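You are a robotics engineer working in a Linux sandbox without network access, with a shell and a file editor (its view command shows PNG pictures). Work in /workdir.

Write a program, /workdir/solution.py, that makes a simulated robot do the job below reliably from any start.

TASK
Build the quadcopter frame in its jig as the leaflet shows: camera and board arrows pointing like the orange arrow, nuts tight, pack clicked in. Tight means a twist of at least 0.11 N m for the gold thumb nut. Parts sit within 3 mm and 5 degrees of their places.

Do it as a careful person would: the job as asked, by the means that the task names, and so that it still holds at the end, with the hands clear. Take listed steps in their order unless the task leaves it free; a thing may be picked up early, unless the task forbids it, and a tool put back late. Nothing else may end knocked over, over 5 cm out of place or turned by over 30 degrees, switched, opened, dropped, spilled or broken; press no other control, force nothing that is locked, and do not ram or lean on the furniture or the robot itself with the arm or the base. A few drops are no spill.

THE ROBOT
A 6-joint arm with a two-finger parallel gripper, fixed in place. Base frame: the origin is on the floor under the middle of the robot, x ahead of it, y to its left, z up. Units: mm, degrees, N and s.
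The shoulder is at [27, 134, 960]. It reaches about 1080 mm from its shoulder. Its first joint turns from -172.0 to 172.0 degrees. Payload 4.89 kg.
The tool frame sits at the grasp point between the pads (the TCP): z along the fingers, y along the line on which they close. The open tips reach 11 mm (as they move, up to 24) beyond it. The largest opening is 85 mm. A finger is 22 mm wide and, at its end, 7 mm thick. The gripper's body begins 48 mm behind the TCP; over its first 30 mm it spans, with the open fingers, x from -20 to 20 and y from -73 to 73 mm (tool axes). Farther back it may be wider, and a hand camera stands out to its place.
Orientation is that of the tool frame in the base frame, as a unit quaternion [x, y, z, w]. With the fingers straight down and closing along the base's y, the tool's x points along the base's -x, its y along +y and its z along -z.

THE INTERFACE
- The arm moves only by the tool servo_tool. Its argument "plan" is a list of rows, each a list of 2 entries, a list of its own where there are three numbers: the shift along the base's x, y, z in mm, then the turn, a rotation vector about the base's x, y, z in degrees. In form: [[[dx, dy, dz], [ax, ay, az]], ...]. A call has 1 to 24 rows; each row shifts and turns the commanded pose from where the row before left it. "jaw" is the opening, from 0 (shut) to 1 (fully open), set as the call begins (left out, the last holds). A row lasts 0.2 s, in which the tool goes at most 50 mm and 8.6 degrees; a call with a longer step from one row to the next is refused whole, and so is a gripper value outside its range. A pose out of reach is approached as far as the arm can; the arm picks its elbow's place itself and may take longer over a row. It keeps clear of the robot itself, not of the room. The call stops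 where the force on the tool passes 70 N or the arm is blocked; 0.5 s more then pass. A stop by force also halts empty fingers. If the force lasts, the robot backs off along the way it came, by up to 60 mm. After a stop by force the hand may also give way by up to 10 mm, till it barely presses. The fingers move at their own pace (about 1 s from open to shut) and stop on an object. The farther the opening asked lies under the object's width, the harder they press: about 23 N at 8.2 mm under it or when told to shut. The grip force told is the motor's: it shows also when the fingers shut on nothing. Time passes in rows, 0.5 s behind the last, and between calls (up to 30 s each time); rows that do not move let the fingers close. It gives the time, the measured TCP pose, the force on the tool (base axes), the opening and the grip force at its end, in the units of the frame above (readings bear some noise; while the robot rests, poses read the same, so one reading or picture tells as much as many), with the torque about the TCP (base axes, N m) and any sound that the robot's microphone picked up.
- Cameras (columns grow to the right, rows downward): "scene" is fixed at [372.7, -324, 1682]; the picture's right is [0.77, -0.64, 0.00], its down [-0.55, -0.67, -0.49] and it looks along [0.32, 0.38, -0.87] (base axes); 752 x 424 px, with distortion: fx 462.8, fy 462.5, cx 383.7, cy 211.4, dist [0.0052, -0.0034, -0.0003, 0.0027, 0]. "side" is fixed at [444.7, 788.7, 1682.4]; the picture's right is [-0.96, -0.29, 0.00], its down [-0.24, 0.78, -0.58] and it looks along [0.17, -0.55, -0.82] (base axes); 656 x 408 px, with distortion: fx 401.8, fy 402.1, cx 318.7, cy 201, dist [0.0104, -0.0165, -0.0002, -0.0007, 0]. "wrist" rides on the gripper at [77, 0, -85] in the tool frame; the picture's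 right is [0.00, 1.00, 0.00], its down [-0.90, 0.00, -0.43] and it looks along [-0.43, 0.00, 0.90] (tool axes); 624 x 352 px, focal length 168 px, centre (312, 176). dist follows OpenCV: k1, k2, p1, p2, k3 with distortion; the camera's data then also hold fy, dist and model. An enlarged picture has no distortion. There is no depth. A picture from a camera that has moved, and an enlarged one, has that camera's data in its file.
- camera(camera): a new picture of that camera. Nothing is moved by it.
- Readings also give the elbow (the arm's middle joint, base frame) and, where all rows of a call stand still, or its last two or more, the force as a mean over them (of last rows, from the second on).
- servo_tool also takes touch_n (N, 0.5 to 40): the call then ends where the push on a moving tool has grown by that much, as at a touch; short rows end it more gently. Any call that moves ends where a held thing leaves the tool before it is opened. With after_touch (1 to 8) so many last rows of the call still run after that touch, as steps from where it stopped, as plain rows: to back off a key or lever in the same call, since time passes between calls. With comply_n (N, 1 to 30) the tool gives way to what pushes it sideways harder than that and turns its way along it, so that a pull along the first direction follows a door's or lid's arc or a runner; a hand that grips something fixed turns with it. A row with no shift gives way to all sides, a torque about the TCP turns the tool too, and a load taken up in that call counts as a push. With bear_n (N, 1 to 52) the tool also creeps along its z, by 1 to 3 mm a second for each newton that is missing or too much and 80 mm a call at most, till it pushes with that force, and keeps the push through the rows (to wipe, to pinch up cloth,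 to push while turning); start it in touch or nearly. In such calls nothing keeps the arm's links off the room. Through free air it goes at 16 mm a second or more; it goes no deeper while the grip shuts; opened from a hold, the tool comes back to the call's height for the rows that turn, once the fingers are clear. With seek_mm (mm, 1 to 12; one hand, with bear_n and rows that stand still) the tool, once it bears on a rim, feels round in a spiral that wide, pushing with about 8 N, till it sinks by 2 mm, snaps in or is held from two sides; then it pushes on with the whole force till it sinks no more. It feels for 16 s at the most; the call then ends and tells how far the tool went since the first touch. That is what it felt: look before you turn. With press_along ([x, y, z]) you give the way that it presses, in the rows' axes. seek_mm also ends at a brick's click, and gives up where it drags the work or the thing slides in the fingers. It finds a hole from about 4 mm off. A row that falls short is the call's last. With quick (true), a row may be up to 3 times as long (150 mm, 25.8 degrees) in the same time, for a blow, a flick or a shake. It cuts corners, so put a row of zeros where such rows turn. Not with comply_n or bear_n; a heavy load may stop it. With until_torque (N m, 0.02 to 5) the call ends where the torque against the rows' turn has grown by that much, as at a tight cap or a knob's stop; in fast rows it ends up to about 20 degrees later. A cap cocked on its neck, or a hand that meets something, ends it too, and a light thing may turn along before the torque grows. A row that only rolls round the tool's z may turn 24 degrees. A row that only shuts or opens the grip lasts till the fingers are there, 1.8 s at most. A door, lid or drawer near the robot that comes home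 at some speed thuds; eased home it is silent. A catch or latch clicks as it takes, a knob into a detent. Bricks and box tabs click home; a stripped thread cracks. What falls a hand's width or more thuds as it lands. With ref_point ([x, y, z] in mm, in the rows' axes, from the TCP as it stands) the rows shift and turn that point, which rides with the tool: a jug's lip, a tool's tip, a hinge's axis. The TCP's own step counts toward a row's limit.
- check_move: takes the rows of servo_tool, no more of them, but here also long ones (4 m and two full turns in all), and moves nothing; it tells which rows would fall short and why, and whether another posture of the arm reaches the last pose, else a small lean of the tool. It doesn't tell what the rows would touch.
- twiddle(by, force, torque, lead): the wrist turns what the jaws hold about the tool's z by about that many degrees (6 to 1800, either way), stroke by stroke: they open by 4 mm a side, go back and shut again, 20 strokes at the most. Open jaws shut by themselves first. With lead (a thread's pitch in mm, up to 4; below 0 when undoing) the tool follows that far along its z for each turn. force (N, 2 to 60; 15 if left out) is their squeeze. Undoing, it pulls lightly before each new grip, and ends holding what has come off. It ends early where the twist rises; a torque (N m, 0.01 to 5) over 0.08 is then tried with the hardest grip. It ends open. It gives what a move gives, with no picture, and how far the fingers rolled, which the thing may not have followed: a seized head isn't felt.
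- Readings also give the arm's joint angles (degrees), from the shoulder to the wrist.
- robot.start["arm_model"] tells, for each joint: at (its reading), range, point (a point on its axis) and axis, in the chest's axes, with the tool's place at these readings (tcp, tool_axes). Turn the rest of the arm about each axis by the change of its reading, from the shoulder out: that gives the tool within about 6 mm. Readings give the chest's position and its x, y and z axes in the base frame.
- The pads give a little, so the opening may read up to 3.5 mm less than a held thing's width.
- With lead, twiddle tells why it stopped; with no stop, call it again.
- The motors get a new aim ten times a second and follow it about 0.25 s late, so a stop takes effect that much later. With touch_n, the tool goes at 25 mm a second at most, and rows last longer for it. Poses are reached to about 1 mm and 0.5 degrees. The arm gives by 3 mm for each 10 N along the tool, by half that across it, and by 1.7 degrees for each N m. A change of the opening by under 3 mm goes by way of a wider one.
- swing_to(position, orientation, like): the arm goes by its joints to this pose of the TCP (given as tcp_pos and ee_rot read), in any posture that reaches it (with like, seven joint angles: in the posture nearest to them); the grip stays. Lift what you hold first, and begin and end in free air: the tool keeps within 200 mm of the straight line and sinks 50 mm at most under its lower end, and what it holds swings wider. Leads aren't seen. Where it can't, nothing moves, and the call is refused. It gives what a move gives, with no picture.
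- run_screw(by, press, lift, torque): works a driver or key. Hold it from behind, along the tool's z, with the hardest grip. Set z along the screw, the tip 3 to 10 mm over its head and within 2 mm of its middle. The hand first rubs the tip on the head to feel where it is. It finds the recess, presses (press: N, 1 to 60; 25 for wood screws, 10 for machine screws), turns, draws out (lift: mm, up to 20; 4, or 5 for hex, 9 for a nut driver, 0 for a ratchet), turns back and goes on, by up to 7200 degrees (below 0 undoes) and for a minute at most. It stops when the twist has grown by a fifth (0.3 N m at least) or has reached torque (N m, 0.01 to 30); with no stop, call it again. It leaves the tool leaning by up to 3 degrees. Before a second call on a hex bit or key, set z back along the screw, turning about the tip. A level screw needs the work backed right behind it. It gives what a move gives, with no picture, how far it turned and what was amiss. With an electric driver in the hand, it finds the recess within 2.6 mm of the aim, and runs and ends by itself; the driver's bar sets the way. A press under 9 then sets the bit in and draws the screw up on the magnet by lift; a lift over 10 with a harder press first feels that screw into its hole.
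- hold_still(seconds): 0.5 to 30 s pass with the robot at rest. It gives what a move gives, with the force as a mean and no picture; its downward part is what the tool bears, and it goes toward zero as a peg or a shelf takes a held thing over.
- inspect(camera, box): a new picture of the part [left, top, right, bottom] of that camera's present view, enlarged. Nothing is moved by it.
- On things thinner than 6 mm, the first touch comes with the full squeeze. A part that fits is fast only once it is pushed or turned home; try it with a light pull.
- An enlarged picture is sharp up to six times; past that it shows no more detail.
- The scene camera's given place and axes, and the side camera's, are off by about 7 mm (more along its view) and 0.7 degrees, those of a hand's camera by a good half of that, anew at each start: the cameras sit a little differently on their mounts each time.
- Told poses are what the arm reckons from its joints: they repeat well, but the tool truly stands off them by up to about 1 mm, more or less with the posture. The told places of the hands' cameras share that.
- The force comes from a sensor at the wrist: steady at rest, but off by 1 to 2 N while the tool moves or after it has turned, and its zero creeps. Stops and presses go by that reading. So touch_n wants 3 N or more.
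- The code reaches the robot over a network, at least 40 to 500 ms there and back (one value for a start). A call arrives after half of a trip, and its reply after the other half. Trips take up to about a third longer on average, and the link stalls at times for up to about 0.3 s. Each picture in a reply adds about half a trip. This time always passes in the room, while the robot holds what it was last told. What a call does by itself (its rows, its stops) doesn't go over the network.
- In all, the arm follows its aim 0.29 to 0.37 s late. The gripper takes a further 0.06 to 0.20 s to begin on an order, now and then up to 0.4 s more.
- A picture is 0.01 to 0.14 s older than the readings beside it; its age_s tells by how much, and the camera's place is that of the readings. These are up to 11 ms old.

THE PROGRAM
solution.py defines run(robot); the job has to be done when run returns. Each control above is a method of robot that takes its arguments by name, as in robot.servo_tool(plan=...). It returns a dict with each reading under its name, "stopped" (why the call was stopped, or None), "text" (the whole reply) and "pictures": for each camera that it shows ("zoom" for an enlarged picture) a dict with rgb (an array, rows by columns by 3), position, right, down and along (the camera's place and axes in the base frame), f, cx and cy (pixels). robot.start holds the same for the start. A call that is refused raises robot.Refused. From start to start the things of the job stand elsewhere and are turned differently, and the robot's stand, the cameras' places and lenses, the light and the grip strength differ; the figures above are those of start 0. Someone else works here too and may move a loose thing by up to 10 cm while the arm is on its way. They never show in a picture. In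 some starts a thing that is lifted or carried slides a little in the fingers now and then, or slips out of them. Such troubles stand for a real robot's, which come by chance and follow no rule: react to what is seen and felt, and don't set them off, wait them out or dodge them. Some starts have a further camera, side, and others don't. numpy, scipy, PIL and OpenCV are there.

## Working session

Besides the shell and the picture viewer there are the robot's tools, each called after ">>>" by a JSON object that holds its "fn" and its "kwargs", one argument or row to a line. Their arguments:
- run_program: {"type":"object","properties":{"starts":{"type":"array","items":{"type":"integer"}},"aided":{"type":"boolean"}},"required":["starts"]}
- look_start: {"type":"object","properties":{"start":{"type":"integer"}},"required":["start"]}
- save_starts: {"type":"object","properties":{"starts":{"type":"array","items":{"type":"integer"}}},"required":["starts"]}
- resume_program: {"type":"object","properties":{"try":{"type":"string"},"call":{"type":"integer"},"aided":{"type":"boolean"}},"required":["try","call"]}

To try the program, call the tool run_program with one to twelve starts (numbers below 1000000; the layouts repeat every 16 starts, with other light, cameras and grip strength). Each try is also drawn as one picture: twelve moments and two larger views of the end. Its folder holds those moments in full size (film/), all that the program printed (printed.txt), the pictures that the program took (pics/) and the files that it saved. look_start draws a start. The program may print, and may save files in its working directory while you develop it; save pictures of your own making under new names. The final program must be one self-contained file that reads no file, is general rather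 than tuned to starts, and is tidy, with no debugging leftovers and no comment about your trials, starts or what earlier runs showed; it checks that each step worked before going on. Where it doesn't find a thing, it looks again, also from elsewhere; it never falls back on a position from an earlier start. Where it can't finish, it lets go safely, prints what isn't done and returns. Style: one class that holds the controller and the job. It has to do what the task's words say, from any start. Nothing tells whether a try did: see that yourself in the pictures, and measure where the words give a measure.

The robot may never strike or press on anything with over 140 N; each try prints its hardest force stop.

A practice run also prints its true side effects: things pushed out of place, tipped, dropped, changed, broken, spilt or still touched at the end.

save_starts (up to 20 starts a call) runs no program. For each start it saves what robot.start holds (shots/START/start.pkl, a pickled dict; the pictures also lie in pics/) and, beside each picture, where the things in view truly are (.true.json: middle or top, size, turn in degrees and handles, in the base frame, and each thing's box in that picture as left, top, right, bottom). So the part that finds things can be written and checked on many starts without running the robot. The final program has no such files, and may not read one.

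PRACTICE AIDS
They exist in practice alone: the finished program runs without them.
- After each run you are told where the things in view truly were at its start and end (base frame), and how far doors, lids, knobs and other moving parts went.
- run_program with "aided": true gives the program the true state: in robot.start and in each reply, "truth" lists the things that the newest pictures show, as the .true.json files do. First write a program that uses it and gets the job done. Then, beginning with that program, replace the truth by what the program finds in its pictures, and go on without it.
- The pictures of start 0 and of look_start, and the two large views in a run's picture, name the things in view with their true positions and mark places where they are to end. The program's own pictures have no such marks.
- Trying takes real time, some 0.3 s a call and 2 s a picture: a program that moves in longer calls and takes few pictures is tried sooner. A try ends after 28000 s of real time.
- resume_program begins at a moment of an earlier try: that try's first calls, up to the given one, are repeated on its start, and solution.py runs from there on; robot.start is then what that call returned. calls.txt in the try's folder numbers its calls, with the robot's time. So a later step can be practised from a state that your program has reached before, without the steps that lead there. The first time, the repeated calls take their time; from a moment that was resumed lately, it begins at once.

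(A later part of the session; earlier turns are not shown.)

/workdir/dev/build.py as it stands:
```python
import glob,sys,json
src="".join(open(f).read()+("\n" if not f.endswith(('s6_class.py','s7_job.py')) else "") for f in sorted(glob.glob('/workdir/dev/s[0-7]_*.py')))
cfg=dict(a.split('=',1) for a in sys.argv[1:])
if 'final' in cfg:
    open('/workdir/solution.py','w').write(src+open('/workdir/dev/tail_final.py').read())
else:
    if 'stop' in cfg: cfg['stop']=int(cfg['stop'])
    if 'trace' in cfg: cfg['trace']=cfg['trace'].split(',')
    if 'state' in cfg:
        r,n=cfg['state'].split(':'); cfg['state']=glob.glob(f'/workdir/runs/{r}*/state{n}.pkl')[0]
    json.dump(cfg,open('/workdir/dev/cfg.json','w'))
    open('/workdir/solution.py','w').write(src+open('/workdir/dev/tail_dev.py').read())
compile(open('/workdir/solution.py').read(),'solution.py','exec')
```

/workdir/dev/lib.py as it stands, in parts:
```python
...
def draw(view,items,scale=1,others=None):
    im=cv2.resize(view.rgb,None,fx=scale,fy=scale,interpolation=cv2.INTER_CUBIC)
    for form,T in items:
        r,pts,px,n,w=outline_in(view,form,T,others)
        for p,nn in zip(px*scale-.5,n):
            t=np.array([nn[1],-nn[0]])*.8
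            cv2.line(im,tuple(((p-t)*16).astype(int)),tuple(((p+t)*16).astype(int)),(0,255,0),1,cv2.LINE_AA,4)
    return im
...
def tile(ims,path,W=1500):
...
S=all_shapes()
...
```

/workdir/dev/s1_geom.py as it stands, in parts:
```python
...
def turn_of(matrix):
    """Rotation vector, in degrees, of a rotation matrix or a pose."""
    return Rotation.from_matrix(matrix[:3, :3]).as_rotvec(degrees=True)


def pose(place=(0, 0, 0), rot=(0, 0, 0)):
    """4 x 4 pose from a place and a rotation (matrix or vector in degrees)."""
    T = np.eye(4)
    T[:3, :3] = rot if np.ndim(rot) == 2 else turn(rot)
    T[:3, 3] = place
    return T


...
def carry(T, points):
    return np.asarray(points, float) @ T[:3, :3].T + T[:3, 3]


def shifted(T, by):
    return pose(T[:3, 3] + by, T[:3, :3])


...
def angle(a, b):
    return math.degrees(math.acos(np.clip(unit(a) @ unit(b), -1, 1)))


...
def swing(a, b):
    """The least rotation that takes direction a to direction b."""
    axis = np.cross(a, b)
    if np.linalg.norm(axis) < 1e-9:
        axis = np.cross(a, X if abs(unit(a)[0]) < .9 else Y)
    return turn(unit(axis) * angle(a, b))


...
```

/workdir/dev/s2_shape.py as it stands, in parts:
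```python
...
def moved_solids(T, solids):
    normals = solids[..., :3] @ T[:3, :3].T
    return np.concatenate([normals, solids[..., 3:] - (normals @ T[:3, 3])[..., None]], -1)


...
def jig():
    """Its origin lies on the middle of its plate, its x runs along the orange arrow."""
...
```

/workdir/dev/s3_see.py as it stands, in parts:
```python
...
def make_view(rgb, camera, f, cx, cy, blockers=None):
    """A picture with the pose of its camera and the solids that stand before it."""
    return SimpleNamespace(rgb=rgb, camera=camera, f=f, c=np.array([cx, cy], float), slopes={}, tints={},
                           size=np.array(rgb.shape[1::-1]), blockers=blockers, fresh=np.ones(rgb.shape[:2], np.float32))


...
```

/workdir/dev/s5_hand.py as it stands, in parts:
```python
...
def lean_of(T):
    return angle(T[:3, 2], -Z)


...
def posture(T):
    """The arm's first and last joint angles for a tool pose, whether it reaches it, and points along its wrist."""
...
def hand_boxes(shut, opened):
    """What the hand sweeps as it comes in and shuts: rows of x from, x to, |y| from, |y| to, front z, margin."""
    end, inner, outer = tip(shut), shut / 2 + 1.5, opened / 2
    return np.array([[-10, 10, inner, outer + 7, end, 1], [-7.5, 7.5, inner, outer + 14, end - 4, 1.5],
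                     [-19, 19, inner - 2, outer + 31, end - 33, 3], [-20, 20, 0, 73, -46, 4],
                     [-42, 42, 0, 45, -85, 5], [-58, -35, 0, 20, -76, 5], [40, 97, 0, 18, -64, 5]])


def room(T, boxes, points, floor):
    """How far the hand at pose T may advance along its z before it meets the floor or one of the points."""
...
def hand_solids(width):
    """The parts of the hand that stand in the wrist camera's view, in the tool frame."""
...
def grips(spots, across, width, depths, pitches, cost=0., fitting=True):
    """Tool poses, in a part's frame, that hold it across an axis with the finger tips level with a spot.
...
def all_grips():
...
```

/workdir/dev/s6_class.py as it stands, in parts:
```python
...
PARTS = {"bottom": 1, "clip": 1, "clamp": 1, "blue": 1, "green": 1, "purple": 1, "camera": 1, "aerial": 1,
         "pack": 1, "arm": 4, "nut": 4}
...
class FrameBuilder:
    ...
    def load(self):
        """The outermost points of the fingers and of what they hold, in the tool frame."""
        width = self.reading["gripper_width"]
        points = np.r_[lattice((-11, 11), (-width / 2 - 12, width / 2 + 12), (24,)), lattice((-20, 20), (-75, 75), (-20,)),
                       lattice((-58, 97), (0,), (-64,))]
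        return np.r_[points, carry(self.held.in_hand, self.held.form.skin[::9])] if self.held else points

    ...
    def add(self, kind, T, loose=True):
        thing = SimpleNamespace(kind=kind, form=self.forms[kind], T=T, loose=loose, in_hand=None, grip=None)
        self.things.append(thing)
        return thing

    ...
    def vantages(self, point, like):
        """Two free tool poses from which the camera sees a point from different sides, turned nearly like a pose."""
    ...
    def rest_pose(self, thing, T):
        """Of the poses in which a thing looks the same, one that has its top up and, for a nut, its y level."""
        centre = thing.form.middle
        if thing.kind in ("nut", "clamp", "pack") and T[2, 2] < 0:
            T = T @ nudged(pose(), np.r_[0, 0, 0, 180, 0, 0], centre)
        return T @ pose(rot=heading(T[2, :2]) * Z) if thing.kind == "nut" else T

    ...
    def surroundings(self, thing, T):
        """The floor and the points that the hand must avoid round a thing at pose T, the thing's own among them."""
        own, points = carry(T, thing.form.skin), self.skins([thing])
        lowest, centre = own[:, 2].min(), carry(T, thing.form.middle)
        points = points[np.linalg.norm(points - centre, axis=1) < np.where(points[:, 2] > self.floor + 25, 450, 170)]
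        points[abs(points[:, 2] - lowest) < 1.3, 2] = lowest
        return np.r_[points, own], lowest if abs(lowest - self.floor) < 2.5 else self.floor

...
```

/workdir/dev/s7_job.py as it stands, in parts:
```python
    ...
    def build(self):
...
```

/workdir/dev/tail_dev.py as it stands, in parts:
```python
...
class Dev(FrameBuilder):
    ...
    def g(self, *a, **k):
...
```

```bash
cd /workdir/dev; cat > tp.py <<'EOF'
exec(open('/workdir/dev/lib.py').read())
C=pickle.load(open('calibs.pkl','rb'))
class R: start=dict(tcp_pos=[444,232,1001],ee_rot=[0,1,0,0],gripper_width=85)
G=all_grips()
class Sim(FrameBuilder):
    def locate(s,t,like):
        v=s.vantages(carry(t.T,t.form.middle),like)
        if not v: s.out.append(f'NOVANT({t.kind})')
        t.T=s.rest_pose(t,t.T); return True
    def pick(s,t,p):
        s.out.append(f'{t.kind[:3]}'+(f'/p{p.grip.pitch}' if p.grip.pitch else '')+(f'/l{lean_of(t.T@p.grip.T):.0f}' if lean_of(t.T@p.grip.T)>8 else '')+(f'/g{p.gap}' if p.gap<7 else '')+(f'/d{p.depth:.1f}' if p.depth<p.grip.depth-.8 else ''));s.held=t;return True
    def set_down(s,g):
        t=s.held;s.held=None;s.out[-1]='['+s.out[-1]+']'
        R=g[:3,:3]
        if angle(R[2],Z)<60 and t.kind!='aerial':
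            R=swing(R[:,2],Z)@R;g=pose(g[:3,3],R);g[2,3]+=s.floor-carry(g,t.form.skin)[:,2].min()
        t.T=g
    def insert(s,g,e): return True
    def let_go(s): s.held=None
    def measure_frame(s,t): pass
    def park(s,t):
        r=super().park(t)
        if not r: s.out.append(f'NOPARK({t.kind})')
        return r
for L in eval(sys.argv[1]):
    b=Sim(R);b.out=[];b.jig=C[L][1];b.floor=b.jig[2,3]-6;b.frame=b.jig@pose(9.7*Z);b.add('jig',b.jig,False)
    for k,T in pickle.load(open(f'world{L}.pkl','rb')):
        if k not in PARTS: T=shifted(T,(b.floor+(0 if k=='leaflet' else 6)-T[2,3])*Z)
        else: T=shifted(T,max(0,b.floor-carry(T,S[k].skin)[:,2].min())*Z)
        b.add(k,T,k in PARTS)
    t=time.time()
    try: b.build()
    except RuntimeError as e: b.out.append('ERR '+str(e))
    o=[x for i,x in enumerate(b.out) if not(i and x==b.out[i-1] and x.startswith('NO'))]
    print(L,' '.join(o),f'{time.time()-t:.0f}s',flush=True)
EOF
(timeout 550 python tp.py "range(0,8)" > /tmp/a.txt 2>&1 &) ; timeout 550 python tp.py "range(8,16)" > /tmp/b.txt 2>&1; sleep 5; cat /tmp/a.txt /tmp/b.txt
```

```text
0 [nut] [aer/p30/l9/d6.7] bot/l17/d2.7 arm arm arm/l12/d0.9 [arm/p15/l14] arm cla blu gre pur aer/l33 [cam/p30/l30/d8.1] cam cli/l18/g4/d4.0 nut nut nut nut/l9 pac 6s
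1 [arm] bot arm arm arm/d1.5 arm/l29/g4 cla blu gre pur [aer/p75/l42/d0.2] aer/l33/d5.7 cam cli nut nut NOPARK(nut) ERR the nut could not be fitted 8s
2 [arm] [nut] [arm] bot/d3.9 arm arm arm/l15 [arm/p60/l29/d2.9] arm cla blu gre pur aer/l33 cam cli/l12 nut nut nut nut/l20 pac 6s
3 [arm/p15] [nut] [cam] [nut/p30/l8/d-0.7] bot arm arm [arm/p60/l32/d3.8] arm [arm/p15/l15] arm cla blu gre pur NOPARK(aerial) ERR the aerial could not be fitted 9s
4 [nut] [arm] [cli/d1.2] bot arm arm/l13 [arm/p30/l29] arm [arm/p15] arm cla blu gre pur aer/l32 cam cli/d1.2 nut nut nut [nut/p75/l11] [nut/p45/l41/d-1.1] nut pac 8s
5 [cli/l11/d1.2] [cam] bot/l20/g2.5/d0.5 arm arm [arm/p30/l26] arm [arm] arm cla blu gre pur aer/l33 cam cli/d1.2 nut nut nut/d-0.6 NOVANT(nut) NOPARK(nut) NOVANT(nut) NOPARK(nut) NOVANT(nut) NOPARK(nut) NOVANT(nut) NOPARK(nut) NOVANT(nut) NOPARK(nut) NOVANT(nut) NOPARK(nut) NOVANT(nut) NOPARK(nut) NOVANT(nut) NOPARK(nut) ERR the nut could not be fitted 9s
6 bot/d1.3 arm arm [arm/p30/l29] arm [arm/p15/l15] arm cla blu gre pur aer/l33 cam cli/l10 nut nut [nut/p15/l14/d1.9] nut [nut/p60/l30/d3.3] nut pac 6s
7 [nut] [aer/p30/l11] [arm] bot/l24/g4/d3.0 arm [arm/p15] arm arm/p12/l12/d0.4 NOPARK(arm) ERR the arm could not be fitted 7s
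8 [arm] [nut] bot/l9 arm arm arm/l21/d0.8 arm/p12/l9/d0.4 cla blu gre pur aer/l33 cam cli/l9 nut nut/d3.0 [nut/p15/l20/d1.6] nut NOVANT(nut) NOPARK(nut) NOVANT(nut) NOPARK(nut) NOVANT(nut) NOPARK(nut) NOVANT(nut) NOPARK(nut) NOVANT(nut) NOPARK(nut) NOVANT(nut) NOPARK(nut) NOVANT(nut) NOPARK(nut) NOVANT(nut) NOPARK(nut) ERR the nut could not be fitted 8s
9 [arm] [aer/p30/l9/d6.7] bot arm arm arm/l13 [arm/p15/l12] arm cla blu gre pur aer/l33 cam/p30/l29 cli/d3.7 nut nut nut/l13/d2.3 NOVANT(nut) NOPARK(nut) NOVANT(nut) NOPARK(nut) NOVANT(nut) NOPARK(nut) NOVANT(nut) NOPARK(nut) NOVANT(nut) NOPARK(nut) NOVANT(nut) NOPARK(nut) NOVANT(nut) NOPARK(nut) NOVANT(nut) NOPARK(nut) ERR the nut could not be fitted 8s
10 [nut] [arm] bot arm arm [arm/p60/l34/d3.8] arm [arm/p15/l12] arm cla blu gre pur aer/l33 cam cli/l9 nut nut [nut/p15/d2.2] nut nut/l23 pac 6s
11 bot arm/l9 arm arm/l9 [arm/p15/l10] arm cla blu gre/p12/l12 pur aer/p30/l10 cam [cli/d1.3] cli/d1.2 nut nut nut/l9 [nut/p15/l15/d2.2] nut NOPARK(pack) ERR the pack could not be fitted 9s
12 [nut] bot/l23/g4/d2.4 arm arm/l14 [arm/p60/l33/d3.8] arm [arm] arm cla blu gre pur aer/l38 cam cli nut nut nut/g4 nut/l32/d3.5 [pac/p30/l22] pac 6s
13 [arm] [arm] [nut] bot arm arm arm arm cla blu gre pur aer/l36 cam cli nut nut nut/l28 [nut/p30/l30/d-0.4] nut pac/p30/l31/d1.1 6s
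14 bot arm arm/g4 [arm/l13] arm [arm] arm cla blu gre pur [aer/p60/l27] aer/l33 cam cli nut nut nut/l21 nut/l29 pac/p30/l22/d7.7 5s
15 [nut] [cli/l19/d1.3] [cam/d6.6] [arm/p15] bot arm [arm/p30/l22/d5.1] arm [arm] arm [arm] arm cla blu gre/p12/l12 pur aer/l33 cam cli/d1.2 nut nut [nut/p30/l30/d-0.5] nut NOVANT(nut) NOPARK(nut) NOVANT(nut) NOPARK(nut) NOVANT(nut) NOPARK(nut) NOVANT(nut) NOPARK(nut) NOVANT(nut) NOPARK(nut) NOVANT(nut) NOPARK(nut) NOVANT(nut) NOPARK(nut) NOVANT(nut) NOPARK(nut) ERR the nut could not be fitted 11s
```

```bash
cd /workdir/dev; cp s*.py /tmp/; python build.py stop=6
```

```text
(no output)
```

>>> {"fn": "run_program", "kwargs": {
  "starts": [0,14]
}}

```text
start 0: the program ran to its end; ended at 185 s after 103 calls; force stops 0; side effects: none; picture: runs/014_start0/film.png
truly, at the start (base frame, mm): studded bottom plate middle [626.0, 174.0, 776.0], turned 11.0 degrees; motor arm middle [786.0, 463.0, 775.0], turned -171.0 degrees; motor arm middle [749.0, 640.0, 759.0], turned -31.0 degrees; motor arm middle [555.0, 306.0, 772.0], turned 167.0 degrees; motor arm middle [830.0, 310.0, 765.0], turned 57.0 degrees; red clamp plate middle [815.0, -52.0, 759.0], turned -90.0 degrees; blue speed controller middle [815.0, -145.0, 759.0], turned 0.0 degrees; green flight controller middle [815.0, -228.0, 759.0], turned 90.0 degrees; purple video board middle [735.0, -228.0, 759.0], turned -90.0 degrees; orange camera mount middle [967.0, -111.0, 756.0], turned 82.0 degrees; blue aerial mount middle [780.0, 44.0, 753.0], turned -146.0 degrees; clip plate middle [536.0, 16.0, 762.0], turned -75.0 degrees; gold thumb nut middle [691.0, -171.0, 751.0], turned 156.0 degrees; gold thumb nut middle [696.0, 45.0, 751.0],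 turned -105.0 degrees; gold thumb nut middle [562.0, -100.0, 745.0], turned -161.0 degrees; gold thumb nut middle [899.0, -203.0, 745.0], turned -71.0 degrees
truly, at the end (base frame, mm): studded bottom plate middle [626.0, 174.0, 776.0], turned 11.0 degrees; motor arm middle [786.0, 463.0, 775.0], turned -171.0 degrees; motor arm middle [749.0, 640.0, 759.0], turned -31.0 degrees; motor arm middle [555.0, 306.0, 772.0], turned 167.0 degrees; motor arm middle [830.0, 310.0, 765.0], turned 57.0 degrees; red clamp plate middle [815.0, -52.0, 759.0], turned -90.0 degrees; blue speed controller middle [815.0, -145.0, 759.0], turned 0.0 degrees; green flight controller middle [815.0, -228.0, 759.0], turned 90.0 degrees; purple video board middle [735.0, -228.0, 759.0], turned -90.0 degrees; orange camera mount middle [967.0, -111.0, 756.0], turned 82.0 degrees; blue aerial mount middle [779.0, -346.0, 749.0], turned 0.0 degrees; clip plate middle [536.0, 16.0, 762.0], turned -75.0 degrees; gold thumb nut middle [691.0, -171.0, 751.0], turned 156.0 degrees; gold thumb nut middle [587.0, -156.0, 745.0], turned -112.0 degrees; gold thumb nut middle [562.0, -100.0, 745.0], turned -161.0 degrees; gold thumb nut middle [899.0, -203.0, 745.0], turned -71.0 degrees
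Traceback (most recent call last):
  File "solution.py", line 1509, in run
    b.work() if hasattr(b, "work") else b.build()
                                        ~~~~~~~^^
  File "solution.py", line 1400, in build
    thing = self.fit_part(kind, seat, entry)
  File "solution.py", line 1485, in g
    r = f(self, *a, **k)
  File "solution.py", line 1390, in fit_part
    raise RuntimeError(f"the {kind} could not be fitted")
RuntimeError: the bottom could not be fitted

done 0 calls 103 time 185.2 cpu 32.60795443

start 14: the program ran to its end; ended at 358 s after 212 calls; force stops 0; side effects: none; picture: runs/014_start14/film.png
truly, at the start (base frame, mm): studded bottom plate middle [632.0, -56.0, 777.0], turned -160.0 degrees; motor arm middle [687.0, 243.0, 765.0], turned -134.0 degrees; motor arm middle [559.0, 250.0, 759.0], turned -108.0 degrees; motor arm middle [823.0, 459.0, 759.0], turned -131.0 degrees; motor arm middle [765.0, 122.0, 762.0], turned 4.0 degrees; red clamp plate middle [815.0, -252.0, 759.0], turned -90.0 degrees; blue speed controller middle [815.0, -345.0, 759.0], turned 0.0 degrees; green flight controller middle [815.0, -428.0, 759.0], turned 90.0 degrees; purple video board middle [735.0, -428.0, 759.0], turned -90.0 degrees; orange camera mount middle [871.0, 20.0, 756.0], turned 178.0 degrees; blue aerial mount middle [998.0, -276.0, 749.0], turned -152.0 degrees; clip plate middle [561.0, -237.0, 757.0], turned -92.0 degrees; gold thumb nut middle [584.0, -502.0, 745.0], turned 92.0 degrees; gold thumb nut middle [878.0, -98.0, 745.0], turned -68.0 degrees; gold thumb nut middle [551.0, -397.0, 745.0], turned 30.0 degrees; gold thumb nut middle [859.0, -330.0, 751.0], turned 47.0 degrees
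truly, at the end (base frame, mm): studded bottom plate middle [745.0, -50.0, 779.0], turned -90.0 degrees; motor arm middle [793.0, -2.0, 778.0], turned 45.0 degrees; motor arm middle [792.0, -99.0, 778.0], turned -45.0 degrees; motor arm middle [697.0, -99.0, 778.0], turned -135.0 degrees; motor arm middle [697.0, -2.0, 778.0], turned 134.0 degrees; red clamp plate middle [745.0, -51.0, 765.0], turned -91.0 degrees; blue speed controller middle [815.0, -345.0, 759.0], turned 0.0 degrees; green flight controller middle [815.0, -428.0, 759.0], turned 90.0 degrees; purple video board middle [735.0, -428.0, 759.0], turned -90.0 degrees; orange camera mount middle [871.0, 20.0, 756.0], turned 178.0 degrees; blue aerial mount middle [998.0, -276.0, 749.0], turned -152.0 degrees; clip plate middle [561.0, -237.0, 757.0], turned -92.0 degrees; gold thumb nut middle [584.0, -502.0, 745.0], turned 92.0 degrees; gold thumb nut middle [878.0, -98.0, 745.0], turned -68.0 degrees; gold thumb nut middle [551.0, -397.0, 745.0], turned 30.0 degrees; gold thumb nut middle [859.0, -330.0, 751.0], turned 47.0 degrees
Traceback (most recent call last):
  File "solution.py", line 1509, in run
    b.work() if hasattr(b, "work") else b.build()
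                                        ~~~~~~~^^
  File "solution.py", line 1404, in build
    self.checkpoint()
    ~~~~~~~~~~~~~~~^^
  File "solution.py", line 1474, in checkpoint
    raise RuntimeError("dev stop")
RuntimeError: dev stop

done 6 calls 212 time 357.6 cpu 29.849944327
```

```bash
cd /workdir; cut -c1-230 runs/014_start14/log.txt | head -120
```

```text
  41   54.3 CHECKPOINT 41 done 0 cpu 20
  41   54.3 CHECKPOINT 41 done 0 cpu 20
  45   77.5     best_fit <bottom [631.9 -57.1 775.7] yaw 20 tilt 5> (<..>,<..>) 25 -> <fit 0.70 m0.70 seen1206 [[630.05 -57.68 753.77] [-1.1  5.6 19.9]]>
  45   77.5   locate <bottom [631.9 -57.1 775.7] yaw 20 tilt 5> [[631.73 -57.13 773.79] [176.4  31.2  -8.1]] -> True <bottom [632.1 -56.9 776.2] yaw 20 tilt 6>
  48   83.9     * servo_tool {'touch_n': 7} z769.60 F [-0.4 -0.5  0.2] M [ 0.07 -0.07 -0.01] w 70.60 | mean force: [-0.44, -0.47, 0.22]
  50   87.0     * servo_tool {'touch_n': 12} z782.80 F [ 0.   0.1 -1.2] M [-0.02  0.01 -0.03] w 56.20 | 
  51   87.0     see_held -> [[630.7  -58.31 782.71] [175.7  31.2  -8.8]] [[ 1.91 -0.09 15.58] [-179.6    0.7   -0.6]]
  51   87.0   pick <bottom [632.1 -56.9 776.2] yaw 20 tilt 6> <plan w56 at[ 0.  0. 21.] pitch0 d5.0 gap7 c0.2> -> True
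  53   91.2     see_held -> [[744.1  -54.69 779.04] [-127.9 -126.6   -0.6]] [[ 2.1  -0.06 15.57] [-179.3    0.7   -0.5]]
  53   91.2     line up [[ 6.02  1.02 -4.62] [ 0.  -0.4  0.1]] [[744.13 -52.52 763.47] [ 0.3  0.3 89.9]] [[744.84 -50.69 764.04] [-0.   0.  89.9]]
  55   93.1     see_held -> [[744.39 -53.06 779.97] [127.5 126.2   1.1]] [[ 2.03 -0.07 15.64] [-179.2    0.7   -0.6]]
  55   93.1     line up [[-1.32  2.79  1.41] [0.3 0.1 0.1]] [[744.59 -51.01 764.34] [-0.3  0.2 89.9]] [[744.84 -50.69 764.04] [-0.   0.  89.9]]
  57   94.9     see_held -> [[744.91 -53.1  779.38] [127.9 126.6   1.3]] [[ 2.04 -0.09 15.7 ] [-179.1    0.6   -0.3]]
  57   94.9     line up [[ 2.2  -6.12 -2.37] [-0.4 -0.2  0.1]] [[745.02 -50.91 763.7 ] [ 0.4 -0.1 89.8]] [[744.84 -50.69 764.04] [-0.   0.  89.9]]
  59   96.7     see_held -> [[744.87 -52.43 780.06] [127.  126.8   1.2]] [[ 2.35 -0.09 15.71] [-179.1    0.6   -0.1]]
  59   96.7     line up [[-0.71  2.55  0.41] [-0.1  0.1 -0.3]] [[745.04 -50.05 764.35] [ 0.  -0.1 90.3]] [[744.84 -50.69 764.04] [-0.   0.  89.9]]
  61  100.8     * servo_tool {'touch_n': 5} z771.60 F [-0.7  1.   3. ] M [-0.22  0.04 -0.01] w 56.20 | 
  61  100.8     inserted -1.50
  61  100.8   insert [[744.84 -50.69 756.04] [-0.   0.  89.9]] 5.50 -> True
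  63  104.1 fit_part bottom [[0. 0. 0.] [0. 0. 0.]] 5.50 -> <bottom [744.9 -50.7 778.5] yaw 90 tilt 0>
  75  127.3 frame 0.58 [[ 0.43 -0.2  -0.29] [-0.1 -0.1 -0.2]]
  75  127.3 CHECKPOINT 75 done 1 cpu 22
  79  132.3     best_fit <arm [559.2 250.1 759.3] yaw -108 tilt 0> (<..>,<..>) 25 -> <fit 0.67 m0.67 seen1011 [[579.91 314.61 739.5 ] [  -0.7    0.2 -107.8]]>
  79  132.3   locate <arm [559.2 250.1 759.3] yaw -108 tilt 0> [[568.71 279.45 766.17] [-145.3 -105.8    0.7]] -> True <arm [559.4 250.1 759.5] yaw -108 tilt 1>
  82  138.4     * servo_tool {'touch_n': 7} z763.70 F [-0.2  0.5  0.6] M [-0.07 -0.01  0.  ] w 29.60 | mean force: [-0.36, 0.49, 0.71]
  84  141.2     * servo_tool {'touch_n': 12} z778.00 F [ 0.6  0.  -1.2] M [ 0.    0.07 -0.01] w 16.00 | 
  85  141.2     see_held -> [[569.23 278.8  777.84] [145.4 106.   -0.7]] [[36.98  0.18 24.31] [ -0.3 180.   -0.1]]
  85  141.2   pick <arm [559.4 250.1 759.5] yaw -108 tilt 1> <plan w15.6 at[37.  0. 26.] pitch0 d2.2 gap7 c0.7> -> True
  87  145.7     see_held -> [[770.84 -77.75 818.17] [ -69.2 -165.9    0.4]] [[36.97  0.26 24.22] [   0.6 -180.     0. ]]
  87  145.7     line up [[ 1.4  -4.18 -1.55] [ 0.  -0.1  0.3]] [[744.87 -51.37 794.01] [ -0.3   0.2 -45.6]] [[744.65 -51.11 794.25] [ -0.2   0.1 -45.3]]
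  89  147.6     see_held -> [[771.63 -77.24 817.59] [ -68.5 -166.2    0.4]] [[36.87  0.3  24.3 ] [ -0.6 179.9  -0.1]]
  89  147.6     line up [[ 0.55  1.6  -0.38] [ 0.  -0.1 -0.1]] [[745.53 -51.11 793.4 ] [ -0.3   0.2 -45.2]] [[744.65 -51.11 794.25] [ -0.2   0.1 -45.3]]
  91  149.4     see_held -> [[770.54 -77.7  819.08] [ -68.4 -166.2    0.4]] [[36.92  0.3  24.29] [ -0.8 179.9  -0. ]]
  91  149.4     line up [[ 1.61  1.53 -1.83] [ 0.1 -0.1 -0. ]] [[744.38 -51.55 794.9 ] [ -0.3   0.2 -45.3]] [[744.65 -51.11 794.25] [ -0.2   0.1 -45.3]]
  93  151.2     see_held -> [[770.45 -77.46 818.78] [ -68.5 -166.4   -0.3]] [[36.83  0.35 24.5 ] [ -0.9 179.7  -0.1]]
  93  151.2     line up [[-6.67 -2.15  6.14] [-0.1  0.5  0. ]] [[744.57 -51.2  794.34] [  0.1  -0.3 -45.3]] [[744.65 -51.11 794.25] [ -0.2   0.1 -45.3]]
  95  158.5     * servo_tool {'touch_n': 5} z783.50 F [-0.2  0.3  2.4] M [-0.17 -0.14 -0.02] w 16.00 | 
  96  159.6     * servo_tool {'touch_n': 5} z783.40 F [-1.   0.6  4.9] M [-0.17 -0.1  -0.02] w 16.00 | 
  96  159.6     inserted -1.50
  96  159.6   insert [[744.65 -51.11 758.75] [ -0.2   0.1 -45.3]] 33 -> True
  98  162.6 fit_part arm [[0. 0. 3.] [ 0.  0. 45.]] 33 -> <arm [792.4 -99.3 778.2] yaw -45 tilt 0>
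  98  162.6 CHECKPOINT 98 done 2 cpu 23
 102  168.8     best_fit <arm [687.1 242.4 765.2] yaw -134 tilt 1> (<..>,<..>) 25 -> <fit 0.58 m0.58 seen1006 [[734.54 291.36 745.93] [  -0.6    0.5 -134.3]]>
 102  168.8   locate <arm [687.1 242.4 765.2] yaw -134 tilt 1> [[708.77 264.43 771.95] [-165.   -69.5    1.2]] -> True <arm [687.3 242.7 765.7] yaw -134 tilt 1>
 105  175.9     * servo_tool {'touch_n': 7} z770.00 F [-0.3  0.6  3.2] M [-0.09 -0.07  0.01] w 23.80 | mean force: [-0.57, 0.5, 2.94]
 107  178.7     * servo_tool {'touch_n': 12} z783.20 F [-0.2  0.3 -1.2] M [-0.01 -0.03 -0.01] w 16.00 | 
 108  178.7     see_held -> [[709.99 263.63 782.92] [-165.6  -69.7    0.4]] [[36.45  0.26 23.91] [   0.5 -179.7    0.1]]
 108  178.7   pick <arm [687.3 242.7 765.7] yaw -134 tilt 1> <plan w15.6 at[37.  0. 26.] pitch0 d2.1 gap4 c1.3> -> True
 111  186.5     see_held -> [[772.06 -25.31 816.74] [  68.7 -166.2   -0.2]] [[36.46  0.25 23.81] [   0.7 -179.7   -0.1]]
 111  186.5     line up [[ 1.51 -2.75 -1.59] [ 0.  -0.2  0.2]] [[745.99 -50.88 793.01] [-0.   0.4 44.5]] [[744.65 -51.11 794.25] [-0.1  0.2 44.7]]
 113  188.5     see_held -> [[770.78 -26.2  818.37] [  68.7 -166.2   -0.3]] [[36.39  0.27 23.94] [   0.9 -179.9   -0.1]]
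 113  188.5     line up [[ 1.01 -5.34 -1.62] [-0.1 -0.1  0.3]] [[744.73 -51.67 794.49] [ 0.1  0.3 44.4]] [[744.65 -51.11 794.25] [-0.1  0.2 44.7]]
 115  190.4     see_held -> [[770.27 -25.1  817.91] [-69.4 165.7  -0.4]] [[36.26  0.26 24.28] [ -0.9 179.8   0.1]]
 115  190.4     line up [[-10.71   0.17  10.81] [-0.1  0.8 -0.2]] [[744.83 -50.81 793.49] [-0.2 -0.6 44.9]] [[744.65 -51.11 794.25] [-0.1  0.2 44.7]]
 117  192.2     see_held -> [[770.53 -25.63 818.52] [  69.3 -165.4    0.1]] [[36.23  0.26 24.37] [ -0.9 179.7   0. ]]
 117  192.2     line up [[ 3.08  2.01 -3.11] [-0.  -0.2 -0.2]] [[744.68 -51.41 794.57] [ 0.   0.4 44.9]] [[744.65 -51.11 794.25] [-0.1  0.2 44.7]]
 118  197.8     * servo_tool {'touch_n': 5} z783.70 F [0.2 0.1 2.2] M [ 0.09 -0.07  0.01] w 16.00 | 
 119  198.9     * servo_tool {'touch_n': 5} z783.50 F [-0.9  0.1  5. ] M [ 0.09 -0.11  0.01] w 16.00 | 
 119  198.9     inserted -1.50
 119  198.9   insert [[744.65 -51.11 758.75] [-0.1  0.2 44.7]] 33 -> True
 121  202.1 fit_part arm [[0. 0. 3.] [  0.   0. 135.]] 33 -> <arm [792.9  -3.3 778. ] yaw 45 tilt 0>
 121  202.1 CHECKPOINT 121 done 3 cpu 24
 125  208.4     best_fit <arm [764.9 121.2 761.8] yaw 4 tilt 14> (<..>,<..>) 25 -> <fit 0.65 m0.65 seen1017 [[697.23 121.24 740.85] [14.2 -1.2  4.5]]>
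 125  208.4   locate <arm [764.9 121.2 761.8] yaw 4 tilt 14> [[749.01 118.35 768.09] [ -7.  177.6  21.8]] -> True <arm [764.6 121.5 761.9] yaw 4 tilt 14>
 125  208.4     plan_parking <arm [764.6 121.5 761.9] yaw 4 tilt 14> -> <plan w28.6 at[110.   0.  38.] pitch0 d6.0 gap7 c1.2>
 128  217.4       * servo_tool {'touch_n': 7} z774.70 F [ 0.3 -0.1  0. ] M [0.03 0.03 0.01] w 42.10 | mean force: [0.14, 0.1, 0.19]
 130  220.3       * servo_tool {'touch_n': 12} z788.80 F [ 0.   0.4 -1.3] M [-0.03 -0.01 -0.01] w 30.00 | 
 131  220.3       see_held -> [[809.24 121.25 788.35] [-115.5 -125.   -16.2]] [[   1.48 -111.69   32.99] [125.3 128.1   2.1]]
 131  220.3     pick <arm [764.6 121.5 761.9] yaw 4 tilt 14> <plan w28.6 at[110.   0.  38.] pitch0 d6.0 gap7 c1.2> -> True
 133  227.1       * servo_tool {'touch_n': 3.5} z772.80 F [ 0.   0.  -1.1] M [ 0.   -0.01 -0.03] w 30.00 | 
 135  229.7     set_down [[565.15 210.71 740.4 ] [-0.   0.  59.9]] -> None
 135  229.7   park <arm [764.6 121.5 761.9] yaw 4 tilt 14> -> True
 139  235.4     best_fit <arm [599.1 269.4 759.4] yaw 60 tilt 0> (<..>,<..>) 25 -> <fit 0.64 m0.64 seen995 [[563.62 212.47 739.74] [ 0.5 -0.  59.6]]>
 139  235.4   locate <arm [599.1 269.4 759.4] yaw 60 tilt 0> [[583.69 242.75 766.31] [  89.9 -155.9    0. ]] -> True <arm [598.1 270.8 759.6] yaw 60 tilt 1>
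 142  241.5     * servo_tool {'touch_n': 7} z763.60 F [-0.4 -0.8  2.2] M [ 0.11 -0.06  0.  ] w 29.20 | mean force: [-0.24, -0.75, 2.01]
 144  244.5     * servo_tool {'touch_n': 12} z776.70 F [-0.5 -0.1 -0.7] M [ 0.02 -0.06 -0.03] w 16.00 | 
 145  244.5     see_held -> [[580.72 244.33 776.2 ] [  89.3 -156.1   -0.2]] [[36.47  0.27 22.83] [   0.4 -178.9    0. ]]
 145  244.5   pick <arm [598.1 270.8 759.6] yaw 60 tilt 1> <plan w15.6 at[37.  0. 26.] pitch0 d2.1 gap7 c0.9> -> True
 147  249.3     see_held -> [[718.21 -25.84 816.71] [-166.    68.7    1.5]] [[36.72  0.16 22.88] [   0.3 -179.     0.1]]
 147  249.3     line up [[0.42 1.18 1.54] [-0.1  0.  -0.2]] [[743.78 -51.61 793.17] [  0.1   0.1 134.9]] [[744.65 -51.11 794.25] [  0.1   0.3 134.7]]
 149  251.4     see_held -> [[719.   -25.31 817.27] [-165.7   69.4    1.5]] [[36.74  0.17 22.81] [   0.2 -179.     0.3]]
 149  251.4     line up [[ 0.15 -3.95  0.32] [-0.  -0.   0.3]] [[744.35 -51.33 793.82] [  0.1   0.2 134.4]] [[744.65 -51.11 794.25] [  0.1   0.3 134.7]]
 150  257.0     * servo_tool {'touch_n': 5} z783.40 F [-1.   0.3  3.8] M [-0.05 -0.03 -0.01] w 16.00 | 
 151  258.1     * servo_tool {'touch_n': 5} z783.30 F [-2.   0.8  6.2] M [-0.13 -0.02  0.  ] w 16.00 | 
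 151  258.1     inserted -1.50
 151  258.1   insert [[744.65 -51.11 758.75] [  0.1   0.3 134.7]] 33 -> True
 153  261.1 fit_part arm [[0. 0. 3.] [  -0.   -0. -135.]] 33 -> <arm [697.   -2.8 778.3] yaw 135 tilt 0>
 153  261.1 CHECKPOINT 153 done 4 cpu 27
 158  272.4     best_fit <arm [822.6 457.9 759.6] yaw -131 tilt 0> (<..>,<..>) 25 -> <fit 0.62 m0.62 seen1017 [[866.87 509.5  739.67] [  -0.5    0.4 -131. ]]>
 158  272.4   locate <arm [822.6 457.9 759.6] yaw -131 tilt 0> [[833.05 469.85 766.47] [-163.7  -74.2    0.5]] -> True <arm [822.5 458.2 759.5] yaw -131 tilt 1>
 158  272.4     plan_parking <arm [822.5 458.2 759.5] yaw -131 tilt 1> -> <plan w15.6 at[52.  0. 26.] pitch0 d2.2 gap7 c0.6>
 161  278.7       * servo_tool {'touch_n': 7} z763.80 F [-1.3 -0.4  3. ] M [-0.07 -0.01 -0.01] w 30.00 | mean force: [-1.63, -0.16, 3.07]
 163  281.7       * servo_tool {'touch_n': 12} z775.80 F [ 0.5 -0.2 -1.2] M [ 0.05  0.06 -0.01] w 16.00 | 
 164  281.7       see_held -> [[831.48 469.5  775.99] [-163.5  -74.3    0.8]] [[52.93  0.1  23.78] [   0.3 -179.6   -0.1]]
 164  281.7     pick <arm [822.5 458.2 759.5] yaw -131 tilt 1> <plan w15.6 at[52.  0. 26.] pitch0 d2.2 gap7 c0.6> -> True
 165  285.9       * servo_tool {} z808.00 F [-1.3 -2.1  0.8] M [ 0.3  -0.16 -0.1 ] w 0.00 | stopped in row 16: the held thing left the tool; the commanded pose is now the measured one
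 167  288.8     set_down [[775.16 461.28 740.34] [  0.    0.  179.9]] -> None
 167  288.8   park <arm [822.5 458.2 759.5] yaw -131 tilt 1> -> True
 171  292.3     best_fit <arm [812.3 457.8 760.8] yaw -46 tilt 1> (<..>,<..>) 25 -> <fit 0.65 m0.65 seen1034 [[806.92 521.21 739.25] [ -3.4  -2.1 -79.5]]>
 171  292.3   locate <arm [812.3 457.8 760.8] yaw -46 tilt 1> [[790.86 479.79 768.18] [ -69.4 -165.    -0. ]] -> True <arm [819.5 455.9 762.8] yaw -79 tilt 4>
 174  300.7     * servo_tool {'touch_n': 7} z764.80 F [ 0.5 -0.2  0.1] M [ 0.04  0.08 -0.01] w 29.20 | mean force: [0.46, 0.07, 0.27]
 176  303.7     * servo_tool {'touch_n': 12} z779.40 F [-0.2 -0.2 -1. ] M [ 0.03 -0.03 -0.02] w 16.00 | 
 177  303.7     see_held -> [[814.3  485.11 779.29] [113.6 136.9  -5.2]] [[38.15 -0.07 24.21] [   0.1 -180.     0. ]]
 177  303.7   pick <arm [819.5 455.9 762.8] yaw -79 tilt 4> <plan w15.6 at[37.  0. 26.] pitch0 d2.3 gap7 c0.6> -> True
 179  308.8     see_held -> [[717.58 -79.17 818.41] [166.2  68.6  -0.7]] [[38.44 -0.1  23.82] [  -0.  -179.7    0.1]]
 179  308.8     line up [[-0.21  3.97  0.44] [ 0.1  0.  -0.1]] [[744.62 -52.15 794.24] [  -0.3   -0.2 -135.1]] [[744.65 -51.11 794.25] [  -0.3   -0.1 -135.3]]
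 181  310.6     see_held -> [[717.98 -77.45 818.3 ] [166.2  68.6  -0.7]] [[38.62 -0.06 23.55] [   0.2 -179.6    0. ]]
 181  310.6     line up [[-1.89 -1.13  1.12] [-0.1  0.1 -0.1]] [[745.17 -50.33 794.4 ] [  -0.1   -0.1 -135.2]] [[744.65 -51.11 794.25] [  -0.3   -0.1 -135.3]]
 183  312.4     see_held -> [[717.34 -78.23 817.75] [166.5  67.9  -0.7]] [[38.66  0.05 23.38] [   0.4 -179.5   -0. ]]
 183  312.4     line up [[-3.3  -9.96  2.5 ] [-0.2  0.2  0.6]] [[744.88 -51.37 794.05] [   0.     0.  -135.9]] [[744.65 -51.11 794.25] [  -0.3   -0.1 -135.3]]
 185  314.2     see_held -> [[717.84 -78.75 818.44] [166.2  68.6  -1.4]] [[38.8   0.06 23.19] [   0.4 -179.4    0. ]]
 185  314.2     line up [[ 1.36 -1.1  -2.18] [ 0.  -0.1  0.1]] [[745.1  -51.65 794.64] [  -0.4   -0.  -135.4]] [[744.65 -51.11 794.25] [  -0.3   -0.1 -135.3]]
 187  321.6     * servo_tool {'touch_n': 5} z783.10 F [-0.7 -0.5  2.4] M [ 0.13 -0.11  0.03] w 16.00 | 
 188  322.7     * servo_tool {'touch_n': 5} z783.00 F [-0.4  0.1  4.7] M [0.07 0.01 0.  ] w 16.00 | 
 188  322.7     inserted -1.50
 188  322.7   insert [[744.65 -51.11 758.75] [  -0.3   -0.1 -135.3]] 33 -> True
 190  326.3 fit_part arm [[0. 0. 3.] [  0.   0. -45.]] 33 -> <arm [696.5 -98.8 778.5] yaw -135 tilt 0>
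 190  326.3 CHECKPOINT 190 done 5 cpu 29
 194  331.3     best_fit <clamp [ 814.9 -252.7  759.3] yaw 90 tilt 0> (<..>,<..>) 25 -> <fit 0.83 m0.83 seen803 [[ 814.98 -252.51  758.1 ] [ 0.1 -0.1 90. ]]>
 194  331.3   locate <clamp [ 814.9 -252.7  759.3] yaw 90 tilt 0> [[ 814.76 -252.74  778.83] [127.  127.1   0.6]] -> True <clamp [ 815.  -252.5  759.6] yaw 90 tilt 0>
```

```bash
cd /workdir; cut -c1-260 runs/014_start0/log.txt | head -40
```

```text
  41   57.8 CHECKPOINT 41 done 0 cpu 20
  45   84.0   best_fit <nut [696.   45.  751.3] yaw 103 tilt 2> (<..>,<..>) 25 -> <fit 0.73 m0.73 seen181 [[695.81  45.41 745.78] [  0.4  -0.4 101.8]]>
  45   84.0 locate <nut [696.   45.  751.3] yaw 103 tilt 2> [[695.18  44.55 775.16] [-20.9 176.8   1.3]] -> True <nut [695.8  45.4 751.3] yaw 96 tilt 0>
  45   84.0   plan_parking <nut [695.8  45.4 751.3] yaw 96 tilt 0> -> <plan w16 at[ 0.  0. 29.] pitch0 d4.3 gap7 c0.0>
  48   91.2     * servo_tool {'touch_n': 7} z770.30 F [0.1 0.1 0.1] M [-0.01  0.03  0.  ] w 30.10 | mean force: [-0.19, -0.12, 0.1]
  50   94.3     * servo_tool {'touch_n': 12} z784.60 F [ 0.6 -0.1 -0.7] M [ 0.03  0.1  -0.01] w 14.90 | 
  51   94.3     see_held -> [[696.41  43.34 784.42] [ -8.8 179.5   0.8]] [[-0.32 -0.11 25.07] [-127.  -127.     0.7]]
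  51   94.3   pick <nut [695.8  45.4 751.3] yaw 96 tilt 0> <plan w16 at[ 0.  0. 29.] pitch0 d4.3 gap7 c0.0> -> True
  53  100.1     * servo_tool {'touch_n': 3.5} z764.30 F [-0.1  0.   0. ] M [ 0.03 -0.05  0.  ] w 14.90 | 
  55  102.8   set_down [[ 586.83 -154.29  739.87] [-0.   0.1 90. ]] -> None
  55  102.8 park <nut [695.8  45.4 751.3] yaw 96 tilt 0> -> True
  60  112.3   best_fit <aerial [779.1  43.4 752.9] yaw -145 tilt 31> (<..>,<..>) 25 -> <fit 0.73 m0.73 seen813 [[746.72  26.46 745.09] [ -41.2    0.  -143.5]]>
  60  112.3 locate <aerial [779.1  43.4 752.9] yaw -145 tilt 31> [[759.11  26.58 782.73] [-165.8  -44.5    2.9]] -> True <aerial [778.6  43.4 752.9] yaw -146 tilt 31>
  60  112.3   plan_parking <aerial [778.6  43.4 752.9] yaw -146 tilt 31> -> <plan w52.2 at[10. -0. 38.] pitch30 d5.8 gap7 c0.5>
  63  118.1     * servo_tool {'touch_n': 7} z776.90 F [-0.3 -0.3 -0.2] M [ 0.03 -0.05 -0.01] w 66.30 | mean force: [-0.12, -0.23, 0.22]
  65  121.2     * servo_tool {'touch_n': 12} z790.70 F [ 0.1 -0.2 -1.2] M [ 0.04  0.03 -0.02] w 50.80 | 
  66  121.2     see_held -> [[757.67  27.81 790.33] [-166.2  -44.     3.4]] [[-10.3   -0.07  32.64] [ -0.4 150.2  -0.5]]
  66  121.2   pick <aerial [778.6  43.4 752.9] yaw -146 tilt 31> <plan w52.2 at[10. -0. 38.] pitch30 d5.8 gap7 c0.5> -> True
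  69  130.8     * servo_tool {'touch_n': 3.5} z775.00 F [0.4 0.1 1.8] M [-0.05  0.1   0.01] w 50.80 | 
  71  133.6   set_down [[ 815.35 -346.17  742.74] [ -0. -33.   0.]] -> None
  71  133.6 park <aerial [778.6  43.4 752.9] yaw -146 tilt 31> -> True
  71  133.6 CHECKPOINT 71 done 0 cpu 23
  75  141.2     best_fit <bottom [625.4 173.4 775.5] yaw 11 tilt 16> (<..>,<..>) 25 -> <fit 0.68 m0.68 seen1415 [[624.32 179.53 753.23] [16.2  1.7 10.9]]>
  75  141.2   locate <bottom [625.4 173.4 775.5] yaw 11 tilt 16> [[ 801.57 -345.6   804.2 ] [ -0.4 176.8  -0.8]] -> True <bottom [625.6 173.4 774.8] yaw 11 tilt 16>
  75  141.2     plan_parking <bottom [625.6 173.4 774.8] yaw 11 tilt 16> -> None
  75  141.2   park <bottom [625.6 173.4 774.8] yaw 11 tilt 16> -> False
  79  147.4     best_fit <bottom [625.6 173.4 774.8] yaw 11 tilt 16> (<..>,<..>) 25 -> <fit 0.68 m0.68 seen1408 [[624.38 179.52 753.11] [16.1  1.6 10.9]]>
  79  147.4   locate <bottom [625.6 173.4 774.8] yaw 11 tilt 16> [[625.43 173.42 837.49] [  0. 180.   0.]] -> True <bottom [625.6 173.4 774.7] yaw 11 tilt 16>
  79  147.4     plan_parking <bottom [625.6 173.4 774.7] yaw 11 tilt 16> -> None
  79  147.4   park <bottom [625.6 173.4 774.7] yaw 11 tilt 16> -> False
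  83  153.7     best_fit <bottom [625.6 173.4 774.7] yaw 11 tilt 16> (<..>,<..>) 25 -> <fit 0.68 m0.68 seen1410 [[624.36 179.61 753.  ] [16.   1.6 10.9]]>
  83  153.7   locate <bottom [625.6 173.4 774.7] yaw 11 tilt 16> [[625.57 173.36 836.83] [  0. 180.   0.]] -> True <bottom [625.6 173.5 774.6] yaw 11 tilt 16>
  83  153.7     plan_parking <bottom [625.6 173.5 774.6] yaw 11 tilt 16> -> None
  83  153.7   park <bottom [625.6 173.5 774.6] yaw 11 tilt 16> -> False
  87  159.9     best_fit <bottom [625.6 173.5 774.6] yaw 11 tilt 16> (<..>,<..>) 25 -> <fit 0.67 m0.67 seen1412 [[624.28 179.64 753.29] [16.2  1.7 10.8]]>
  87  159.9   locate <bottom [625.6 173.5 774.6] yaw 11 tilt 16> [[625.6  173.37 836.71] [  0. 180.   0.]] -> True <bottom [625.5 173.5 774.9] yaw 11 tilt 16>
  87  159.9     plan_parking <bottom [625.5 173.5 774.9] yaw 11 tilt 16> -> None
  87  159.9   park <bottom [625.5 173.5 774.9] yaw 11 tilt 16> -> False
  91  166.2     best_fit <bottom [625.5 173.5 774.9] yaw 11 tilt 16> (<..>,<..>) 25 -> <fit 0.68 m0.68 seen1414 [[624.46 179.53 753.23] [16.   1.7 10.8]]>
  91  166.2   locate <bottom [625.5 173.5 774.9] yaw 11 tilt 16> [[625.56 173.53 836.62] [  0. 180.   0.]] -> True <bottom [625.7 173.4 774.9] yaw 11 tilt 16>
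```

```bash
cd /workdir/dev; cat >> lib.py <<'EOF'
def rundir(r): return glob.glob(f'/workdir/runs/{r}*')[0]
def loadv(r,n):
    d=pickle.load(open(f'{rundir(r)}/v{n:04d}.pkl','rb'))
    v=make_view(cv2.imdecode(d['rgb'],1),d['camera'],d['f'],*d['c'],moved_solids(d['tool'],hand_solids(d['width'])));v.tool=d['tool'];v.d=d;return v
def vnums(r): return sorted(int(os.path.basename(f)[1:5]) for f in glob.glob(rundir(r)+'/v*.pkl'))
def showv(v,scale=1,only=None):
    items=[(S[k],T) for k,T in v.d['things'] if (k in PARTS or k=='jig') and (only is None or k in only)]
    if v.d['held']: items.append((S[v.d['held'][0]],v.tool@v.d['held'][1]))
    return draw(v,items,scale)
class _R: start=dict(tcp_pos=[444,232,1001],ee_rot=[0,1,0,0],gripper_width=85)
def loads(r,n,cls=None):
    b=(cls or FrameBuilder)(_R);vars(b).update(pickle.load(open(f'{rundir(r)}/state{n}.pkl','rb')))
    for t in b.things: t.form=b.forms[t.kind]
    return b
EOF
cat > q.py <<'EOF'
exec(open('/workdir/dev/lib.py').read())
b=loads('014_start0',71)
for t in b.things: print(t.kind,carry(t.T,t.form.middle),turn_of(t.T))
t=[t for t in b.things if t.kind=='bottom'][0]
t.T=pose([624.32,179.53,753.23],[16.2,1.7,10.9])
ar=b.surroundings(t,t.T)
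for g in b.grips['bottom'][:10]:
    tool=t.T@g.T
    rs={o.kind+str(i):room(tool,hand_boxes(56,61),carry(o.T,o.form.skin),-999) for i,o in enumerate(b.things)}
    print(g.T[:3,3],g.pitch,posture(tool).within,room(tool,hand_boxes(56,61),*ar),{k:round(v,1) for k,v in rs.items() if v<10})
tile([loadv('014_start0',n).rgb for n in (73,75)]+[showv(loadv('014_start0',n)) for n in (77,79)],'/tmp/a.png')
EOF
python q.py
```

```text
jig [744.67 149.8  750.76] [ -0.08  -0.01 -89.97]
leaflet [981.74 149.9  870.45] [  0.01   0.03 -89.97]
board tray [ 747.32 -139.32  753.36] [ -0.11  -0.1  -89.99]
arm tray [776.01 437.27 748.36] [ -0.07  -0.29 -85.42]
plate tray [569.06 138.68 749.36] [ -0.   -0.  -90.6]
pack [ 551.44 -204.35  753.81] [ -0.5    5.96 131.26]
clamp [814.7  -52.25 759.75] [-1.23 -0.26 90.04]
purple [ 734.31 -228.31  758.96] [ -0.48   0.13 -89.89]
green [ 814.18 -228.18  759.21] [ 0.12  0.18 89.98]
blue [ 814.35 -145.3   758.91] [-0.37 -0.96 -0.07]
bottom [625.43 173.42 775.49] [16.21  1.62 10.93]
clip [535.1   15.84 762.23] [-16.8  -12.35 104.9 ]
camera [ 966.56 -111.55  756.1 ] [ 0.66 -0.92 81.59]
aerial [ 778.93 -346.18  748.13] [ -0.05 -32.95   0.05]
nut [ 690.39 -171.34  751.66] [  -1.26    0.46 -102.17]
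nut [ 586.83 -154.29  744.87] [-0.01  0.08 90.03]
nut [981.85 763.43 765.28] [86.39 32.87 32.39]
nut [ 561.63 -100.98  744.82] [   7.27  -19.75 -153.12]
arm [785.44 462.83 775.55] [   0.42   -0.72 -171.56]
arm [829.35 309.56 765.32] [-0.26  0.24 57.25]
arm [625.12 121.47 749.49] [-79.78 -78.06  63.9 ]
arm [563.48 302.17 783.27] [ 15.79  -5.71 168.  ]
[-7.77  0.   18.96] 24 True -7.456898622178615 {'arm20': np.float64(-7.5)}
[-3.97  0.   20.19] 12 True -14.255749436684994 {'arm20': np.float64(-14.3)}
[ 0.    0.   20.61] 0 True -17.118258394051793 {'arm20': np.float64(-17.1)}
[ 3.97 -0.   20.19] 12 True -18.921073485797137 {'arm20': np.float64(-18.9)}
[ 7.77 -0.   18.96] 24 True -19.912090915442498 {'arm20': np.float64(-19.9)}
[ 7.77 -0.   18.96] 24 True -19.912090915442498 {'arm20': np.float64(-19.9)}
[ 3.97 -0.   20.19] 12 True -18.921073485797137 {'arm20': np.float64(-18.9)}
[ 0.    0.   20.61] 0 True -17.118258394051793 {'arm20': np.float64(-17.1)}
[-3.97  0.   20.19] 12 False -14.255749436684994 {'arm20': np.float64(-14.3)}
[-7.77  0.   18.96] 24 False -7.456898622178615 {'arm20': np.float64(-7.5)}
```

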